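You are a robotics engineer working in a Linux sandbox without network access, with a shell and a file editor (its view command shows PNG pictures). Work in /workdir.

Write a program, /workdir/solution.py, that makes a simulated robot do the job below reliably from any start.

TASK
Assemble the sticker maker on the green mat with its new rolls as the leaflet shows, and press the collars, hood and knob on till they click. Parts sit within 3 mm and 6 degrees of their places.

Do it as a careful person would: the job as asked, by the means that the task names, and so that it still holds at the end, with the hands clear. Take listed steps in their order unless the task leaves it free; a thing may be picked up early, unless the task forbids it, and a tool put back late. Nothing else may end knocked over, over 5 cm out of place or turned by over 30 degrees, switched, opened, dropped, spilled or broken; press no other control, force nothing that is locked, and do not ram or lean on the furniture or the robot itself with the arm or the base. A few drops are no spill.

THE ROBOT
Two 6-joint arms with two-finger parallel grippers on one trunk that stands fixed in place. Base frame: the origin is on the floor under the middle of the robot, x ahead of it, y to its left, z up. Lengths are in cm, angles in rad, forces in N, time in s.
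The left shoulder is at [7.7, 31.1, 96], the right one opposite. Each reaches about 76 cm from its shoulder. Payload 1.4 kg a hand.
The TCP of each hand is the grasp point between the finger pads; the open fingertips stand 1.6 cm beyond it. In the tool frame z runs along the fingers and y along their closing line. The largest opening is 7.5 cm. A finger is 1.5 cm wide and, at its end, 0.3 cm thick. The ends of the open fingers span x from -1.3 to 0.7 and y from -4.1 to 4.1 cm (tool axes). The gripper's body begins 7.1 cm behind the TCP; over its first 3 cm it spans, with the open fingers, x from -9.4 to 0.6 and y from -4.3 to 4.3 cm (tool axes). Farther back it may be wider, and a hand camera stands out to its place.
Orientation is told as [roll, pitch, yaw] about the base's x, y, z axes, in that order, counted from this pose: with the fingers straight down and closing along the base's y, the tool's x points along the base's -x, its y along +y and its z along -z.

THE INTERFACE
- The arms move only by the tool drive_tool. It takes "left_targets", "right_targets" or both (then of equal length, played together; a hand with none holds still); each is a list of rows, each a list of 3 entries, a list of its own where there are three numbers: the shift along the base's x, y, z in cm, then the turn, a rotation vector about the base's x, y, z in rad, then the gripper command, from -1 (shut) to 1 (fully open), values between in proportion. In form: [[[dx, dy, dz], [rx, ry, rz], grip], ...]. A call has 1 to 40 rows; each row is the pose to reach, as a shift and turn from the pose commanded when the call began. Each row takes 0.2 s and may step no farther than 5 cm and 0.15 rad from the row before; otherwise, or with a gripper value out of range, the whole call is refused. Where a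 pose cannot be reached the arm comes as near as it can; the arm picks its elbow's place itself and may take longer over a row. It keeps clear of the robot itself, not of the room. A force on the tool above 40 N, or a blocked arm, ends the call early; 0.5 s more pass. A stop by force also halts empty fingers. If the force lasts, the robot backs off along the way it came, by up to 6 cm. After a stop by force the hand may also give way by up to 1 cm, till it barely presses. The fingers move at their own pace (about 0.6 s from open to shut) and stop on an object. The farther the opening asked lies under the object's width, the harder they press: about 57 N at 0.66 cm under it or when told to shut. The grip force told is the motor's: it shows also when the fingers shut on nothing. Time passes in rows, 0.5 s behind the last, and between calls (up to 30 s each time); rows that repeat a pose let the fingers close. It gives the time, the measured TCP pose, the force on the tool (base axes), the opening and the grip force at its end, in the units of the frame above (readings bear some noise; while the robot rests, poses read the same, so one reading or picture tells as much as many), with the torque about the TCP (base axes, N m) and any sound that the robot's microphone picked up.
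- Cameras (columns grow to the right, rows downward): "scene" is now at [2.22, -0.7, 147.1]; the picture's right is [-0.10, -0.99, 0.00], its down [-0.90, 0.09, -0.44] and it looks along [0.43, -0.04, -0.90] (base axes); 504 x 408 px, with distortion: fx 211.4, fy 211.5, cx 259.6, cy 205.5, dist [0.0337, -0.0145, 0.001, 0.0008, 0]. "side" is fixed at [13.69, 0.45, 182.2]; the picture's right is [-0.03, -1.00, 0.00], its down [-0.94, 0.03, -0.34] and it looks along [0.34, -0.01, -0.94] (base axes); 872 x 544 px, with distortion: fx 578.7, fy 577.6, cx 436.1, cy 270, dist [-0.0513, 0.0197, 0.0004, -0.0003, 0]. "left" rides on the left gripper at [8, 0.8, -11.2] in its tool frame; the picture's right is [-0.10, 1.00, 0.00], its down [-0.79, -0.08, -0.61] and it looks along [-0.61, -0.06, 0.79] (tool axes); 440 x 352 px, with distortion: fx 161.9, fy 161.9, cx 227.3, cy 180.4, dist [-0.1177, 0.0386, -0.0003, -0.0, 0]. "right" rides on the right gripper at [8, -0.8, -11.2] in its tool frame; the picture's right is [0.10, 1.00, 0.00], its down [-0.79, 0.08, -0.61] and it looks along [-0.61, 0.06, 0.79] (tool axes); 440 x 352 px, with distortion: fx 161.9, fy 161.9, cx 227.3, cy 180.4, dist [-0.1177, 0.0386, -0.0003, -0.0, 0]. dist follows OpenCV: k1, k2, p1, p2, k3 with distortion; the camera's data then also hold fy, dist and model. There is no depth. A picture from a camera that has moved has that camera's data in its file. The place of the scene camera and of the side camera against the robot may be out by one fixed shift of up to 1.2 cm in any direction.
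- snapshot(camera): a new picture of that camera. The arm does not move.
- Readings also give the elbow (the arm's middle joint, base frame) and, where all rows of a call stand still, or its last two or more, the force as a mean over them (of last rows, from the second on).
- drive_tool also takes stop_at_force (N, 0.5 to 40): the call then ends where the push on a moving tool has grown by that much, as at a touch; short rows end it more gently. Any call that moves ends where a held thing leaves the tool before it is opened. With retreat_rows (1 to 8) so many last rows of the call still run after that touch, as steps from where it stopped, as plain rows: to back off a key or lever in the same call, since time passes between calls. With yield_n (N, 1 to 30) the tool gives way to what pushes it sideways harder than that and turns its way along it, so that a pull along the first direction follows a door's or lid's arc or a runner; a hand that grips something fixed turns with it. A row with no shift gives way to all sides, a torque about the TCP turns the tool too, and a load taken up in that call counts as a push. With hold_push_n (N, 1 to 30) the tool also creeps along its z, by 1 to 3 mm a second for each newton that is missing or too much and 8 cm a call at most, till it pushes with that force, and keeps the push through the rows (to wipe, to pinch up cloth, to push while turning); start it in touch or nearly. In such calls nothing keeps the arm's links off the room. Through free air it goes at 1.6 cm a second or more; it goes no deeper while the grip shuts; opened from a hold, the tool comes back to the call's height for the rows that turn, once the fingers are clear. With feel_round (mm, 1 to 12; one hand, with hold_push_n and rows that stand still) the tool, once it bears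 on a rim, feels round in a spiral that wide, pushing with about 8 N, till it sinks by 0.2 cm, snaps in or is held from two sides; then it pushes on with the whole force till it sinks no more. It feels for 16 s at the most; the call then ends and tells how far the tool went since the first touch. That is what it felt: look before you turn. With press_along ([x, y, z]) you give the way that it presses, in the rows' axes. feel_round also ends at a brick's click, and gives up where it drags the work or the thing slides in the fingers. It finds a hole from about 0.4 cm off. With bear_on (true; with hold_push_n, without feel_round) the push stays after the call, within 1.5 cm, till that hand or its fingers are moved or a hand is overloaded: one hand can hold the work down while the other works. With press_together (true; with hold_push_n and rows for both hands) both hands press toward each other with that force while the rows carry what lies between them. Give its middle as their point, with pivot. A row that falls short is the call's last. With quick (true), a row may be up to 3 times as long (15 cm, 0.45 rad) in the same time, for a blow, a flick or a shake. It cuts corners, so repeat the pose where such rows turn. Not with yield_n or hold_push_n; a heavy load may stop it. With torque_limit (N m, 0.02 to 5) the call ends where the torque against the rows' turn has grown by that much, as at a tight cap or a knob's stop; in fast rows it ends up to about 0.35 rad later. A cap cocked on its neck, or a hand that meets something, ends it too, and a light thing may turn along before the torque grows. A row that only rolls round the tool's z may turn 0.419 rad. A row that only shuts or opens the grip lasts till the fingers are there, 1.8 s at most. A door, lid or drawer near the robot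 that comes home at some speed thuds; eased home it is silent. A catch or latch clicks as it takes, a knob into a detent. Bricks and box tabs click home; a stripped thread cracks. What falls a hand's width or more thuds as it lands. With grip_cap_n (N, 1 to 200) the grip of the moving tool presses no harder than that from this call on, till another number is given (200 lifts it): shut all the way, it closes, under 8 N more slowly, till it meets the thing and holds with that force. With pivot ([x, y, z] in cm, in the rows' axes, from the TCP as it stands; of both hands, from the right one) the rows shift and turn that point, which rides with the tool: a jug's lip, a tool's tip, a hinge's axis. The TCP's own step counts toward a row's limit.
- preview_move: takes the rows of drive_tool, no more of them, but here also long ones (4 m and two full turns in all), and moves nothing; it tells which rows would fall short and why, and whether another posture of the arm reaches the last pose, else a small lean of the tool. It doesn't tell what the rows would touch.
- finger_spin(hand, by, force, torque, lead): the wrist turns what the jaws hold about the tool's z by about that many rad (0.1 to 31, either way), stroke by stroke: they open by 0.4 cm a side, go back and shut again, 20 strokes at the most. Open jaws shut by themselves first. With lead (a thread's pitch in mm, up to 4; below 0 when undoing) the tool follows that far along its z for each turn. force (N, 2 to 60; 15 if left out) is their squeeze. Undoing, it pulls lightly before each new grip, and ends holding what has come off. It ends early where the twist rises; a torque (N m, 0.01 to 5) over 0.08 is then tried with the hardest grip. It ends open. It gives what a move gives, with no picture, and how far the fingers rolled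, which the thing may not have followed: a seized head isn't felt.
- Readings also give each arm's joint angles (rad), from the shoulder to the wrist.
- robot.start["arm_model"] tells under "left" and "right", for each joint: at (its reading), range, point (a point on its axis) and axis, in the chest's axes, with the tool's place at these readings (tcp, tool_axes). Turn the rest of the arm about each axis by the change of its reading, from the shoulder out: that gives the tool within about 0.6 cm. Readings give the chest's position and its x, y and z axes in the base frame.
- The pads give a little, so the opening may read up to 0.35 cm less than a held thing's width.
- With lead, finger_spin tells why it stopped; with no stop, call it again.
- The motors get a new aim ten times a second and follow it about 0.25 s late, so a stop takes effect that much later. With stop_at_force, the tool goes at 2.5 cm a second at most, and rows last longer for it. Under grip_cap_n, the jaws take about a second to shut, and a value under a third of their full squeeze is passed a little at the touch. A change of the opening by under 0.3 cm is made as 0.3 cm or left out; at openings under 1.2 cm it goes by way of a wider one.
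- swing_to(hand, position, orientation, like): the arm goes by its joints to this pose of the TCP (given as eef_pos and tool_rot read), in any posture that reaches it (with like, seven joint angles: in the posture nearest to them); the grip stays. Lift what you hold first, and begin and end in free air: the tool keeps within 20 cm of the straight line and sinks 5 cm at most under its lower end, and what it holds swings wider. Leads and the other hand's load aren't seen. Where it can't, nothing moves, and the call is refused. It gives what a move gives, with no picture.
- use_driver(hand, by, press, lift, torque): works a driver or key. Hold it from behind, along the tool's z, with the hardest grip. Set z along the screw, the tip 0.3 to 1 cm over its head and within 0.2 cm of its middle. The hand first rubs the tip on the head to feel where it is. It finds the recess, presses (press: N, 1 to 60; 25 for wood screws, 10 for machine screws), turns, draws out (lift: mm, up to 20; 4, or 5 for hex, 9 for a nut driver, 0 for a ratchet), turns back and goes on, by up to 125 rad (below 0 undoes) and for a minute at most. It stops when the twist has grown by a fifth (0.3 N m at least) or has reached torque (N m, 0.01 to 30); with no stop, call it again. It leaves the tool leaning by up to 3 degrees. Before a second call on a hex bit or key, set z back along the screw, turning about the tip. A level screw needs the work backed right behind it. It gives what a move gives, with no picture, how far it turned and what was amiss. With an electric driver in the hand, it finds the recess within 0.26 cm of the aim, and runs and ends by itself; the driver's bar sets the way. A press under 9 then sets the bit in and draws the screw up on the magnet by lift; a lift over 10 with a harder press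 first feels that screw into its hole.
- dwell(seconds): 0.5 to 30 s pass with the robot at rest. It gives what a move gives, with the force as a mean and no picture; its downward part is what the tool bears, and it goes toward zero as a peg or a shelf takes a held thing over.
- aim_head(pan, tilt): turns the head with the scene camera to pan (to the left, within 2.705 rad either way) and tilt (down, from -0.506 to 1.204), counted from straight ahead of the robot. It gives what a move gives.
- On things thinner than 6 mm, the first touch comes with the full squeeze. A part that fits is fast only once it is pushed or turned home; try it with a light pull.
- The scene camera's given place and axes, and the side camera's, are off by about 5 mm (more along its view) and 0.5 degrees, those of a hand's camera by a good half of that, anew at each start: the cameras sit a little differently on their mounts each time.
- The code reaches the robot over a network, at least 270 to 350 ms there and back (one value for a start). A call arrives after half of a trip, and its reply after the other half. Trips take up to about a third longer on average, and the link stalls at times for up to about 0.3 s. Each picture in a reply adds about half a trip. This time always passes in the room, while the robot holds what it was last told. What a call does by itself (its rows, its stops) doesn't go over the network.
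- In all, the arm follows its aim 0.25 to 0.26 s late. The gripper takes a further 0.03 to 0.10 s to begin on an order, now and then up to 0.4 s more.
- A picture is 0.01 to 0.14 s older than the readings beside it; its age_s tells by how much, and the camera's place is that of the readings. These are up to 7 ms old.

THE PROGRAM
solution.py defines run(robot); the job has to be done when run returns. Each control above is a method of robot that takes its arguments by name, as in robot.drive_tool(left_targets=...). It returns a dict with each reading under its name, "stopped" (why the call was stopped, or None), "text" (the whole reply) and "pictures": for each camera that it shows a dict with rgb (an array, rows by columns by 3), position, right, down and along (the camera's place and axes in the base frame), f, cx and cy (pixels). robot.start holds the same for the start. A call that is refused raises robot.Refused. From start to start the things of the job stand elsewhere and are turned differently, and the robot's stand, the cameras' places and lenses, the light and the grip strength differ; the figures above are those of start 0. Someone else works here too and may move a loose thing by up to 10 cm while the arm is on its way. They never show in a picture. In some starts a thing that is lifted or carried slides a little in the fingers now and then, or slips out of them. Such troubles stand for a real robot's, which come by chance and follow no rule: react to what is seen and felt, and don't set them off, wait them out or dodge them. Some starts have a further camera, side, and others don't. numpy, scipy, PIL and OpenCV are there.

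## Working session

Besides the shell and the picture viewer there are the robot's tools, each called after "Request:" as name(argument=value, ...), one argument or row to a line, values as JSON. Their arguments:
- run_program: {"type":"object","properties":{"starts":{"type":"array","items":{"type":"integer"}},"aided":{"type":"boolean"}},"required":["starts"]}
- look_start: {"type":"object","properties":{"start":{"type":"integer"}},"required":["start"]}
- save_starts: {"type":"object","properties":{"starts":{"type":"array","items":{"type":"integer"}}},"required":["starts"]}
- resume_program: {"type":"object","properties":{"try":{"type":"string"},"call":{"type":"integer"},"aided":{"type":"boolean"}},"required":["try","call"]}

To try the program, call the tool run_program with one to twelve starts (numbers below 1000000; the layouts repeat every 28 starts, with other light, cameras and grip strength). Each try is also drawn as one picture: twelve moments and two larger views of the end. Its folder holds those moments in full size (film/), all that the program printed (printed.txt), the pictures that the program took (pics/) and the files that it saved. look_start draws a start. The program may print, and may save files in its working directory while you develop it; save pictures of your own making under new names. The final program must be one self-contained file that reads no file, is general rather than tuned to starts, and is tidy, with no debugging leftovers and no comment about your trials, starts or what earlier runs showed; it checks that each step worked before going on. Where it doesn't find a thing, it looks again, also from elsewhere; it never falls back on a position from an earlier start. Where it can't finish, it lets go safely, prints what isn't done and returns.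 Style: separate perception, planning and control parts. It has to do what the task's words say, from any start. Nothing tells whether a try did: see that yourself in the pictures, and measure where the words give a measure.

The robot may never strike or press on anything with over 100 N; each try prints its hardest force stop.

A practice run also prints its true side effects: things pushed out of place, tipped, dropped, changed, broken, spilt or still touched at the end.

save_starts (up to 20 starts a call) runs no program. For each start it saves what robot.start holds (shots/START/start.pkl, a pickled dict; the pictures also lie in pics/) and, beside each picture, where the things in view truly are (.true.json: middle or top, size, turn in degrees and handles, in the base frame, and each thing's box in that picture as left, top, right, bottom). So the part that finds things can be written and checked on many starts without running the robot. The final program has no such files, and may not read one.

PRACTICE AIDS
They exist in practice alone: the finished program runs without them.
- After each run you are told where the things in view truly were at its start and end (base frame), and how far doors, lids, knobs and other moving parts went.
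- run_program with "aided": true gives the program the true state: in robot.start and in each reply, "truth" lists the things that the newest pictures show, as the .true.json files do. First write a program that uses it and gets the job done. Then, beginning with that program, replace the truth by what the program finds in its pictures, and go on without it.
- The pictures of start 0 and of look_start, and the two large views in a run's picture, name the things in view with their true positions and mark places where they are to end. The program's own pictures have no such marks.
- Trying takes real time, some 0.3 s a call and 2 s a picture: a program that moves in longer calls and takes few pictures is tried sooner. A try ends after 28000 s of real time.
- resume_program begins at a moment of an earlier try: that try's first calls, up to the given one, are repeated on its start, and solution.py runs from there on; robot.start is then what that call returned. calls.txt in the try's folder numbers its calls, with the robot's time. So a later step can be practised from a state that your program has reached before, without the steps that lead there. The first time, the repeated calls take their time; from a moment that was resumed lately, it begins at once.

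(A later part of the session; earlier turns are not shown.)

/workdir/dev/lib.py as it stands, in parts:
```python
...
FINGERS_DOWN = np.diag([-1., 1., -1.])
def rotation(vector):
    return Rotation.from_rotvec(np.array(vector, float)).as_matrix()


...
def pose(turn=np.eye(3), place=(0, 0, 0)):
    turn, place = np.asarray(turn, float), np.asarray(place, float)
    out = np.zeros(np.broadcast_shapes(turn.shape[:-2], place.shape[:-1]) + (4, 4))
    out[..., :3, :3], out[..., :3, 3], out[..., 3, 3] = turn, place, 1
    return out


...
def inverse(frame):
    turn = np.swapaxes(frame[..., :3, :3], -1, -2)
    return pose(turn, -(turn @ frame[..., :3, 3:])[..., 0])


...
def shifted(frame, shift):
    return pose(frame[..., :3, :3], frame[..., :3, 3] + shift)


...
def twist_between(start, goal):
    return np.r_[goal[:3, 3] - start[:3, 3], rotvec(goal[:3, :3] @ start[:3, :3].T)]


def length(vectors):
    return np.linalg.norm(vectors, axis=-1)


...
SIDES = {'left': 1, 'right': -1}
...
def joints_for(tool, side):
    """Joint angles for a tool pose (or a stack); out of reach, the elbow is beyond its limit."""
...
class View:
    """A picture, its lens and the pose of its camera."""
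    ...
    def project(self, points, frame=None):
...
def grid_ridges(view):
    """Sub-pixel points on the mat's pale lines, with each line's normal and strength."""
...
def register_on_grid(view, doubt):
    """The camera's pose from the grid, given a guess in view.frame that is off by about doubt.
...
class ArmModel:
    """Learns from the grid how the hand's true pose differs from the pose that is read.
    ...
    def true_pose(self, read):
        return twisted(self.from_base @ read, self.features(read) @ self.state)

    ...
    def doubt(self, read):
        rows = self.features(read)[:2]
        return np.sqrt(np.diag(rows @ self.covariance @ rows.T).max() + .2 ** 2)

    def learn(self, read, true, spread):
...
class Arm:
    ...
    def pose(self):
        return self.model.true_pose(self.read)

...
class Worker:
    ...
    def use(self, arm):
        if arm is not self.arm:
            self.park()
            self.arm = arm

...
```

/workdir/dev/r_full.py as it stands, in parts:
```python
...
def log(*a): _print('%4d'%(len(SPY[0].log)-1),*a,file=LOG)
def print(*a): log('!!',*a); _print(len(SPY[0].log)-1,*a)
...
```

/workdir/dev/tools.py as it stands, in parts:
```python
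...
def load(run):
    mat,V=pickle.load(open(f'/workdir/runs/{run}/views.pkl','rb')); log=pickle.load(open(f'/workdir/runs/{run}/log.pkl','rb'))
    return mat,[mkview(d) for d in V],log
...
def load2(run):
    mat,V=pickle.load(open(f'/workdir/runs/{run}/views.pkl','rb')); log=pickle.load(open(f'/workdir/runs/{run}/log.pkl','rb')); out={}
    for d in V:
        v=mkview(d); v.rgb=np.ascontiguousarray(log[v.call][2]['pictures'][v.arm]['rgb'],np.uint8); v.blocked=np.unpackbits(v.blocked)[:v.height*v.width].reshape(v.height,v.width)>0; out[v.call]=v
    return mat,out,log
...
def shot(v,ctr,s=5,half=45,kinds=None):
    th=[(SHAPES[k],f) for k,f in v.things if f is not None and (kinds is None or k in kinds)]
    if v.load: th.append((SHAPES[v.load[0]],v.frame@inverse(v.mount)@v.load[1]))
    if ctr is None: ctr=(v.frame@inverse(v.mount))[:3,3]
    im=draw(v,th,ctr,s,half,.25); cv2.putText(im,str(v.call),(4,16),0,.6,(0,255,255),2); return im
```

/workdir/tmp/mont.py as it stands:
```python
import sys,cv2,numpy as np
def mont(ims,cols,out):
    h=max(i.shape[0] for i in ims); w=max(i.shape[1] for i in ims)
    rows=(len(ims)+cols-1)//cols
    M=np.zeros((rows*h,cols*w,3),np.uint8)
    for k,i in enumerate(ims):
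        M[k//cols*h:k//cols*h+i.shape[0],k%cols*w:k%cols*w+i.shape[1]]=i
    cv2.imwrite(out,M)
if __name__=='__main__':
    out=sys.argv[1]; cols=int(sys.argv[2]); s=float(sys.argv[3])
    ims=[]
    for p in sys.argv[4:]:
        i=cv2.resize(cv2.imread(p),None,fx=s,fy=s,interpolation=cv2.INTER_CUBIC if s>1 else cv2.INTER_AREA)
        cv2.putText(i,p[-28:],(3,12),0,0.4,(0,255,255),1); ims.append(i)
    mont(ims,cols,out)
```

```bash
cd /workdir/dev; cat > t34.py <<'EOF'
from tools import *
run=sys.argv[1]; mat,V,log=load2(run)
for c in range(int(sys.argv[2]),int(sys.argv[3])+1):
    n,k,r=log[c]
    if n=='snapshot':
        v=V[c]; T=v.frame@inverse(v.mount); print(c,'snap',v.on_grid,T[:3,3],np.degrees(Rotation.from_matrix(T[:3,:3]@FINGERS_DOWN).as_euler('xyz')),'age',r['pictures'][v.arm].get('age_s'))
    elif n=='drive_tool':
        a=[x for x in SIDES if x+'_targets' in k][0]; rows=k[a+'_targets']
        print(c,a,len(rows),np.array(rows[-1][0]),'pos',np.array(r[a+'_eef_pos']),'q',np.delete(np.array(r[a+'_joint angles']),2),r[a+'_wrist_force'],[l[:200] for l in r['text'].split('\n') if 'reach' in l])
EOF
python t34.py 022_start3 224 243; python t34.py 022_start7 382 389;  python t34.py 022_start3 528 536
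```

```text
224 snap True [-9.43 13.67  3.17] [  0.4  -19.69 -13.87] age 0.032
225 left 4 [0.05 0.01 2.53] pos [35.7  17.49 79.66] q [0.42 0.37 2.16 0.36 1.64 0.09] [0.1, -0.6, -1.2] []
226 snap True [-9.66 13.79  5.18] [  0.54 -19.07 -13.94] age 0.043
227 left 9 [ 17.76 -12.08   5.45] pos [53.37  5.76 84.52] q [ 0.48  1.19  0.5   1.21  1.59 -0.04] [5.2, -1.7, -1.6] []
228 snap False [7.47 2.19 8.65] [  0.21 -16.48 -24.96] age 0.023
229 left 3 [-0.01  0.02  1.  ] pos [53.05  5.88 84.58] q [ 0.48  1.25  0.37  1.29  1.59 -0.04] [3.1, -1.4, -0.3] []
230 left 6 [-4.97  4.61  5.26] pos [48.72  9.81 91.32] q [ 0.46  0.97  0.64  1.45  1.45 -0.75] [-3.0, 2.0, -2.1] []
231 snap True [ 1.69  6.83 15.07] [ -2.11  -8.6  -65.27] age 0.043
232 left 6 [-1.05 -0.17 -1.07] pos [47.6   9.63 90.23] q [ 0.47  0.84  0.92  1.22  1.59 -0.06] [-2.4, 2.5, -1.5] []
233 snap True [ 2.09  5.95 15.45] [  0.29 -12.86 -25.2 ] age 0.054
234 left 6 [-0.26 -1.38 -0.49] pos [47.54  8.37 90.11] q [0.48 0.93 0.78 1.35 1.72 0.65] [-1.4, 2.1, -1.3] []
235 snap True [ 2.14  4.69 15.23] [  0.12 -12.42  15.39] age 0.053
236 left 7 [ 6.06 -3.02 -4.88] pos [53.78  5.32 85.98] q [ 0.49  1.15  0.53  1.18  1.6  -0.03] [0.9, -0.8, -0.5] []
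237 snap True [ 7.81  1.92 11.33] [  0.23 -20.99 -24.89] age 0.037
238 left 5 [ 0.07 -0.16 -2.19] pos [53.87  5.13 83.13] q [ 0.49  1.22  0.5   1.16  1.59 -0.04] [2.7, -1.1, -0.5] []
239 left 3 [ 0.05 -0.06  0.79] pos [54.51  4.83 83.95] q [ 0.49  1.19  0.52  1.13  1.59 -0.04] [4.0, -1.2, 0.0] []
240 left 3 [-0.59  0.24 -0.03] pos [53.26  5.38 83.83] q [ 0.49  1.24  0.42  1.24  1.59 -0.04] [3.3, -1.0, 3.1] []
241 left 3 [ 0.04 -0.    1.48] pos [53.18  5.37 85.31] q [ 0.49  1.27  0.31  1.32  1.59 -0.04] [-1.1, 0.8, -0.8] []
242 left 6 [-9.35 -7.55 -5.78] pos [53.18  5.36 85.32] q [ 0.49  1.27  0.31  1.32  1.59 -0.04] [-0.3, 0.6, -0.2] ["left hand out of reach, approached as far as the arm can: row 1 (row 1: the arm can't take that pose from this posture; short by 0.6 cm and 0.017 rad)"]
243 snap True [ 7.2   1.98 10.47] [  0.09 -17.66 -25.48] age 0.026
382 snap True [  0.12 -22.16   8.71] [ -1.11 -22.09 -85.39] age 0.032
383 right 24 [ 2.   17.6  10.69] pos [49.6  -4.89 94.79] q [ 0.49  1.01  0.44  1.45  1.31 -0.61] [-2.9, -1.5, -3.3] []
384 right 5 [ 0.99  4.38 -2.97] pos [50.06 -1.13 94.83] q [ 0.54  1.04  0.38  1.43  1.22 -0.98] [-2.8, -1.4, -3.6] ['right hand out of reach, approached as far as the arm can: row 4 (row 4: joint 4 at its end (1 is at the shoulder); short by 0.7 cm and 0.052 rad)']
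385 snap True [ 5.2  -0.44 19.36] [ -2.66 -23.19  87.6 ] age 0.025
386 right 14 [-1.95 -0.04 -8.94] pos [46.86 -2.17 88.33] q [ 0.56  0.85  0.98  1.12  1.23 -1.02] [-1.1, 0.5, 5.1] []
387 right 6 [ 1.49  1.1  -2.29] pos [47.91 -1.09 84.73] q [ 0.56  0.93  1.    1.01  1.21 -1.03] [-1.1, -0.9, -0.1] []
388 right 4 [0.44 0.02 1.31] pos [48.22 -0.91 84.48] q [ 0.55  0.93  1.01  0.98  1.2  -1.03] [0.8, 1.2, -2.0] []
389 right 6 [ 0.01 -0.06  7.52] pos [48.11 -1.09 92.29] q [ 0.55  0.92  0.72  1.28  1.2  -1.04] [-1.8, -0.6, -2.8] []
528 snap True [16.22 18.2   3.53] [ -5.07 -24.07  -4.46] age 0.033
529 left 11 [-8.73  3.41 -0.57] pos [53.18 24.6  77.81] q [-0.1   0.78  1.77  0.14  0.73 -0.96] [-3.0, 0.3, 1.3] []
530 snap False [ 7.09 22.31  3.48] [ -3.12 -54.91 -56.96] age 0.044
531 left 4 [ 0.64  0.15 -0.98] pos [54.38 24.91 77.27] q [-0.1   0.81  1.75  0.08  0.73 -0.98] [-1.5, 0.5, 0.0] []
532 left 4 [-1.06 -0.14 -0.65] pos [53.23 24.77 76.4 ] q [-0.1   0.81  1.78  0.08  0.73 -0.98] [1.7, -0.2, -0.1] []
533 snap True [ 7.49 22.11  2.42] [  0.53 -54.89 -60.22] age 0.029
534 left 3 [ 0.23  0.33 -0.25] pos [53.48 25.13 76.27] q [-0.11  0.82  1.76  0.11  0.73 -0.99] [-0.3, -0.8, 0.4] []
535 left 3 [-0.1  -0.07 -0.01] pos [53.39 25.11 76.25] q [-0.11  0.82  1.76  0.1   0.73 -0.99] [-0.3, 0.5, -0.3] []
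536 left 5 [-0.05 -0.08 -0.48] pos [53.34 25.07 75.92] q [-0.11  0.83  1.77  0.09  0.73 -0.99] [-0.1, 0.1, 0.5] []
```

```bash
cd /workdir/dev; cat > t35.py <<'EOF'
from tools import *
import matplotlib; matplotlib.use('Agg'); import matplotlib.pyplot as plt
EOF
python t35.py 2>&1 | tail -1; cat > t35.py <<'EOF'
from tools import *
mat,V,log=load2('022_start3'); v=V[228]; ims=[shot(v,None,2,150),shot(V[237],None,2,150),shot(V[530],None,2,150)]
for c in (228,530):
  v=V[c]
  for d in (.3,1,2):
    f=register_on_grid(v,d); print(c,d,f and (twist_between(v.frame,f[0].frame),f[0].share,f[0].count,f[1]))
mont(ims,3,'/workdir/tmp/a.png')
rows=[]; off=0; tot=0
for run in sorted(glob.glob('/workdir/runs/022_*')):
    mat,V,log=load2(run.split('/')[-1]); last=None
    for c,v in V.items():
        tot+=1
        if not v.on_grid: off+=1; print(run[-7:],c,'offgrid',v.load and v.load[0],end='; '); continue
        r=[l[2] for l in log[:c] if v.arm+'_eef_pos' in l[2]][-1]; q=np.delete(r[v.arm+'_joint angles'],2)
print(off,tot)
EOF
python t35.py
```

```text
ModuleNotFoundError: No module named 'matplotlib'
228 0.3 (array([ 1.48, -0.67,  2.73, -0.06, -0.11,  0.  ]), np.float64(0.9841530054644809), 1801, np.float64(0.6643435113682798))
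228 1 (array([ 1.49, -0.67,  2.73, -0.06, -0.11,  0.  ]), np.float64(0.9841530054644809), 1801, np.float64(1.4225878664318161))
228 2 (array([ 1.49, -0.67,  2.74, -0.06, -0.11,  0.  ]), np.float64(0.9841530054644809), 1801, np.float64(1.4804429789248368))
530 0.3 (array([ 0.88, -0.52, -0.46,  0.  ,  0.03,  0.  ]), np.float64(0.9404699738903394), 1801, np.float64(1.905370843216856))
530 1 (array([ 0.88, -0.52, -0.46,  0.  ,  0.03,  0.  ]), np.float64(0.9404699738903394), 1801, np.float64(0.17148337588951723))
530 2 (array([ 0.88, -0.52, -0.46,  0.  ,  0.03,  0.  ]), np.float64(0.9404699738903394), 1801, np.float64(0.042870843972379696))
_start0 51 offgrid base; _start3 228 offgrid adhesive roll; _start3 530 offgrid collar; _start7 369 offgrid None; 4 1010
```

View /workdir/tmp/a.png

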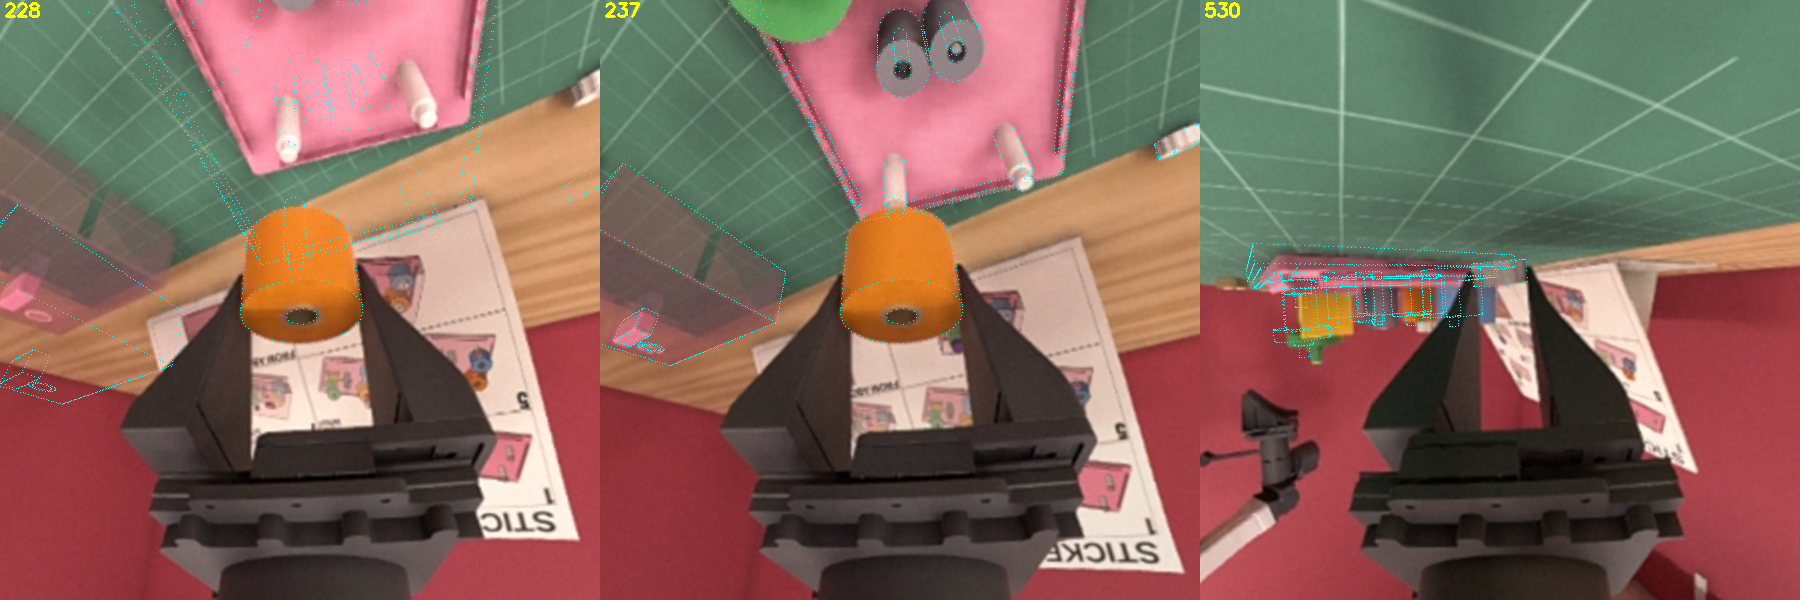

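```bash
cd /workdir/dev; cat > t36.py <<'EOF'
from tools import *
rows=[]
for run in sorted(glob.glob('/workdir/runs/02[12]_*')):
    mat,V,log=load2(run.split('/')[-1]); M={a:ArmModel(s,mat) for a,s in SIDES.items()}; tm={}
    for a in SIDES:
        r=log[0][2]; rd=pose(Rotation.from_euler('xyz',r[a+'_tool_rot']).as_matrix()@FINGERS_DOWN,r[a+'_eef_pos']); tm[a]=inverse(rd)@View(r['pictures'][a]).told
    for c,v in V.items():
        a=v.arm; read=v.told@inverse(tm[a]); true=v.frame@inverse(v.mount)
        if not v.on_grid:
            if c!=228: continue
            true=register_on_grid(v,1.)[0].frame@inverse(v.mount)
        r=[l[2] for l in log[:c] if a+'_eef_pos' in l[2]][-1]; q=np.delete(r[a+'_joint angles'],2)
        e=twist_between(M[a].true_pose(read),true); n=twist_between(inverse(mat)@read,true)
        qt=joints_for(mat@true,SIDES[a]); qr=joints_for(read,SIDES[a])
        if c>32: rows.append(np.r_[q[2],e,M[a].doubt(read)])
        if run.endswith('022_start3') and a=='left' and 200<c<300: print(c,'q',q,'qr',qr[1:4],'qt',qt[1:4],'nom',n[:3],np.degrees(n[3:]),'err',e[:3])
        if v.on_grid: M[a].learn(read,true,np.array([.03]*3+[.002]*3))
R=np.array(rows)
for lo,hi in ((0,.45),(.45,.55),(.55,.65),(.65,.8),(.8,1),(1,1.5),(1.5,3)):
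    m=(R[:,0]>=lo)&(R[:,0]<hi)
    if m.any(): print(lo,hi,m.sum(),'median',np.median(length(R[m,1:4])).round(2),'95%',np.percentile(length(R[m,1:4]),95).round(2),'max',length(R[m,1:4]).max().round(2),np.degrees(length(R[m,4:7]).max()).round(1))
EOF
python t36.py
```

```text
208 q [ 0.34  0.17  2.34  0.37  1.53 -0.19] qr [0.17 2.34 0.37] qt [0.09 2.41 0.29] nom [-0.05  0.28  0.44] [-2.97 -3.43  4.16] err [ 0.21 -0.09  0.22]
211 q [ 0.46  0.27  1.83  1.11  1.57 -0.63] qr [0.27 1.83 1.1 ] qt [0.2  1.91 1.02] nom [-0.12  0.11 -0.1 ] [-2.16 -3.75  4.81] err [ 0.1  -0.02  0.08]
213 q [ 0.37  0.34  1.77  1.11  1.57 -0.05] qr [0.33 1.77 1.11] qt [0.26 1.86 1.02] nom [-0.01  0.06 -0.19] [-1.76 -4.21  4.52] err [-0.05 -0.04  0.01]
215 q [0.26 0.32 1.79 1.12 1.57 0.56] qr [0.32 1.79 1.12] qt [0.26 1.86 1.03] nom [ 0.3   0.23 -0.07] [-1.05 -4.26  4.49] err [0.01 0.   0.09]
217 q [0.41 0.31 2.15 0.4  1.61 0.07] qr [0.31 2.15 0.4 ] qt [0.24 2.24 0.31] nom [-0.07  0.15  0.45] [-3.39 -3.44  4.27] err [ 0.12 -0.06  0.1 ]
219 q [0.42 0.36 2.16 0.36 1.63 0.07] qr [0.36 2.16 0.36] qt [0.29 2.24 0.26] nom [-0.07  0.18  0.41] [-3.42 -3.48  4.34] err [-0.02  0.03 -0.03]
222 q [0.43 0.42 2.19 0.26 1.64 0.09] qr [0.42 2.19 0.27] qt [0.36 2.27 0.17] nom [-0.03  0.19  0.42] [-3.44 -3.48  4.29] err [-0.01  0.02 -0.02]
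224 q [0.43 0.42 2.19 0.27 1.64 0.09] qr [0.42 2.19 0.27] qt [0.36 2.27 0.17] nom [-0.05  0.17  0.42] [-3.42 -3.51  4.27] err [-0.02 -0.01  0.  ]
226 q [0.42 0.37 2.16 0.36 1.64 0.09] qr [0.37 2.16 0.36] qt [0.3  2.25 0.27] nom [-0.1   0.07  0.4 ] [-3.38 -3.56  4.18] err [-0.03 -0.09  0.02]
228 q [ 0.48  1.19  0.5   1.21  1.59 -0.04] qr [1.22 0.48 1.22] qt [1.   0.75 0.97] nom [ 2.15 -1.07  4.41] [-6.88 -9.39  4.36] err [ 2.32 -1.1   4.17]
231 q [ 0.46  0.97  0.64  1.45  1.45 -0.75] qr [0.96 0.68 1.44] qt [0.82 0.98 1.25] nom [-1.35  0.64 -1.01] [-1.08 -0.97  4.42] err [-1.12  0.49 -1.11]
233 q [ 0.47  0.84  0.92  1.22  1.59 -0.06] qr [0.85 0.92 1.22] qt [0.74 1.1  1.08] nom [-0.26  0.08  0.1 ] [-2.88 -3.05  4.5 ] err [ 0.28 -0.04  0.27]
235 q [0.48 0.93 0.78 1.35 1.72 0.65] qr [0.93 0.77 1.35] qt [0.79 1.01 1.17] nom [-0.17  0.03  0.02] [-2.81 -3.99  4.5 ] err [-0.11  0.11  0.01]
237 q [ 0.49  1.15  0.53  1.18  1.6  -0.03] qr [1.15 0.51 1.18] qt [0.94 0.93 0.91] nom [-0.79  0.44  0.12] [-3.5  -2.84  4.28] err [-0.37  0.34 -0.09]
243 q [ 0.49  1.27  0.31  1.32  1.59 -0.04] qr [1.28 0.29 1.34] qt [0.99 0.85 0.99] nom [-0.69  0.41  0.06] [-3.22 -2.77  4.4 ] err [ 0.04  0.   -0.  ]
247 q [ 0.72  0.95  1.19  0.72  1.57 -0.08] qr [0.95 1.19 0.72] qt [0.87 1.34 0.58] nom [-0.52 -0.01  0.22] [-3.71 -1.92  4.35] err [ 0.23 -0.11  0.19]
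253 q [ 0.71  0.9   1.13  0.84  1.57 -0.09] qr [0.9  1.13 0.84] qt [0.81 1.29 0.7 ] nom [-0.57 -0.08  0.2 ] [-3.76 -1.99  4.32] err [ 0.01 -0.05  0.01]
255 q [ 0.72  0.81  1.32  0.63  1.58 -0.05] qr [0.81 1.32 0.63] qt [0.73 1.46 0.5 ] nom [-0.58 -0.04  0.39] [-4.11 -1.66  4.11] err [ 0.04 -0.01  0.07]
257 q [ 0.72  0.83  1.38  0.56  1.6  -0.02] qr [0.83 1.37 0.57] qt [0.76 1.51 0.44] nom [-0.56 -0.02  0.4 ] [-4.12 -1.73  4.13] err [-0.01  0.03  0.05]
261 q [0.72 0.88 1.38 0.52 1.62 0.01] qr [0.88 1.38 0.52] qt [0.81 1.51 0.39] nom [-0.5   0.    0.34] [-4.19 -1.8   4.16] err [ 0.04  0.04 -0.03]
263 q [0.73 0.88 1.39 0.51 1.62 0.02] qr [0.88 1.39 0.51] qt [0.81 1.52 0.38] nom [-0.51 -0.03  0.36] [-4.22 -1.78  4.16] err [-0.01 -0.02  0.02]
265 q [0.72 0.85 1.38 0.56 1.62 0.02] qr [0.86 1.37 0.57] qt [0.78 1.51 0.44] nom [-0.56 -0.02  0.3 ] [-4.09 -1.84  4.2 ] err [-0.05  0.02 -0.03]
267 q [ 0.49  0.97  0.88  0.91  1.61 -0.02] qr [0.97 0.88 0.91] qt [0.85 1.09 0.75] nom [-0.4   0.22  0.39] [-3.75 -2.68  4.16] err [0.04 0.07 0.01]
269 q [ 0.49  0.97  0.97  0.83  1.6  -0.02] qr [0.97 0.96 0.83] qt [0.87 1.16 0.67] nom [-0.32  0.25  0.38] [-3.71 -2.66  4.14] err [0.06 0.03 0.  ]
290 q [ 0.49  0.98  0.96  0.84  1.6  -0.02] qr [0.98 0.95 0.85] qt [0.88 1.15 0.69] nom [-0.45  0.12  0.35] [-3.61 -2.62  4.04] err [-0.12 -0.12 -0.02]
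0 0.45 5 median 0.25 95% 0.34 max 0.35 0.6
0.45 0.55 7 median 0.51 95% 3.73 max 4.9 7.4
0.55 0.65 46 median 0.13 95% 0.67 max 1.65 2.2
0.65 0.8 104 median 0.1 95% 0.21 max 0.79 1.1
0.8 1 211 median 0.08 95% 0.2 max 0.47 1.1
1 1.5 369 median 0.07 95% 0.22 max 1.41 2.3
1.5 3 350 median 0.06 95% 0.16 max 1.54 2.8
```

```bash
cd /workdir/dev; sed -i "s/if run.endswith('022_start3') and a=='left' and 200<c<300: print(c,/if c>32 and length(e[:3])>.45: print(run[-11:],a,c,'%.2f'%M[a].doubt(read),/; s/'qr',qr\[1:4\],//" t36.py; python t36.py | head -40
```

```text
/022_start3 left 228 0.21 q [ 0.48  1.19  0.5   1.21  1.59 -0.04] qt [1.   0.75 0.97] nom [ 2.15 -1.07  4.41] [-6.88 -9.39  4.36] err [ 2.32 -1.1   4.17]
/022_start3 left 231 0.20 q [ 0.46  0.97  0.64  1.45  1.45 -0.75] qt [0.82 0.98 1.25] nom [-1.35  0.64 -1.01] [-1.08 -0.97  4.42] err [-1.12  0.49 -1.11]
/022_start3 left 237 0.20 q [ 0.49  1.15  0.53  1.18  1.6  -0.03] qt [0.94 0.93 0.91] nom [-0.79  0.44  0.12] [-3.5  -2.84  4.28] err [-0.37  0.34 -0.09]
/022_start3 left 345 0.20 q [ 0.34  1.14  0.55  1.25  1.32 -0.83] qt [0.95 0.87 1.01] nom [-0.03  0.47  0.94] [-2.61 -3.59  4.45] err [ 0.36 -0.08  0.64]
/022_start3 left 349 0.20 q [ 0.35  1.12  0.67  1.18  1.33 -0.83] qt [0.97 0.95 0.98] nom [-0.45  0.64  0.18] [-1.98 -2.27  4.54] err [-0.44  0.17 -0.64]
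/022_start3 left 442 0.21 q [ 1.01  0.68  1.62  0.49  1.58 -0.04] qt [0.67 1.69 0.42] nom [-1.97 -0.55 -1.13] [-1.66  0.97  4.1 ] err [-0.92 -0.33 -1.19]
/022_start3 left 480 0.20 q [ 0.96  0.74  1.48  0.51  1.6  -0.  ] qt [0.68 1.6  0.39] nom [-1.01 -0.28  0.31] [-4.53 -0.59  3.84] err [0.79 0.13 1.16]
/022_start3 left 514 0.20 q [ 0.14  1.22  0.61  0.91  1.51 -0.03] qt [1.02 0.97 0.64] nom [-0.43  0.5   1.51] [-3.05 -4.76  3.78] err [-0.2  -0.15  0.77]
/022_start3 left 516 0.20 q [ 0.14  1.34  0.5   0.98  1.51 -0.04] qt [1.13 0.92 0.71] nom [-0.83  0.52  0.36] [-2.29 -3.37  4.04] err [-0.56 -0.06 -0.84]
/022_start7 right 415 0.21 q [0.58 1.05 0.53 1.36 1.65 0.54] qt [1.06 0.51 1.39] nom [ 0.01 -0.59  0.18] [-1.88 -0.51 -1.3 ] err [0.21 0.14 0.5 ]
/022_start7 right 419 0.20 q [0.6  0.98 0.87 1.07 1.67 0.54] qt [1.   0.84 1.11] nom [-0.21 -0.81 -0.37] [-2.62  0.81 -1.3 ] err [-0.15 -0.12 -0.43]
/022_start8 right 295 0.22 q [ 0.13  0.77  1.25  1.07  1.07 -1.47] qt [0.77 1.27 1.02] nom [-0.17  1.38 -0.23] [-0.06  0.71 -3.63] err [-0.05  0.36 -0.39]
/022_start8 right 301 0.20 q [ 0.13  0.8   1.33  0.94  1.05 -1.46] qt [0.78 1.36 0.87] nom [-0.15  1.31  0.18] [ 0.29  0.1  -3.64] err [ 0.07 -0.19  0.45]
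/022_start8 right 328 0.20 q [0.71 0.91 1.09 0.59 1.63 0.12] qt [0.94 1.03 0.59] nom [-0.05  2.13  0.53] [ 3.16 -0.33 -3.09] err [-0.16  0.35  0.3 ]
0 0.45 5 median 0.25 95% 0.34 max 0.35 0.6
0.45 0.55 7 median 0.51 95% 3.73 max 4.9 7.4
0.55 0.65 46 median 0.13 95% 0.67 max 1.65 2.2
0.65 0.8 104 median 0.1 95% 0.21 max 0.79 1.1
0.8 1 211 median 0.08 95% 0.2 max 0.47 1.1
1 1.5 369 median 0.07 95% 0.22 max 1.41 2.3
1.5 3 350 median 0.06 95% 0.16 max 1.54 2.8
```

```bash
cd /workdir/dev; cat > t37.py <<'EOF'
from tools import *
import lib
mat,V,log=load2('022_start3'); v=V[442]
good=v.frame; v.frame=shifted(good,[.92,.33,1.19]); v.frame[:3,:3]=rotation([-.04,-.035,0])@good[:3,:3]
o=lib.lock_on_grid
def spy(*a):
    f=o(*a); print(twist_between(v.frame,f.frame),'%.2f'%f.share,f.count,f.spread); return f
lib.lock_on_grid=spy
f=register_on_grid(v,.21); print(f[1])
v.frame=good
im=cv2.resize(v.rgb[...,::-1],None,fx=2.5,fy=2.5)
uv,n,s=grid_ridges(v)
for p in uv: cv2.circle(im,tuple(np.round(p*2.5+.75).astype(int)),1,(0,0,255),-1)
P=np.array([[x,y,0] for x in np.arange(-16,17,2.) for y in np.arange(-33,34,2.)])
for p in v.project(P):
    if abs(p).max()<2000: cv2.circle(im,tuple(np.round(p*2.5+.75).astype(int)),3,(0,255,255),1)
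cv2.imwrite('/workdir/tmp/a.png',im)
EOF
python t37.py
```

```text
[ 1.08 -0.33 -1.19  0.04  0.04 -0.  ] 0.98 1781 [0.01 0.01 0.01 0.   0.   0.  ]
40.832047940974064
```

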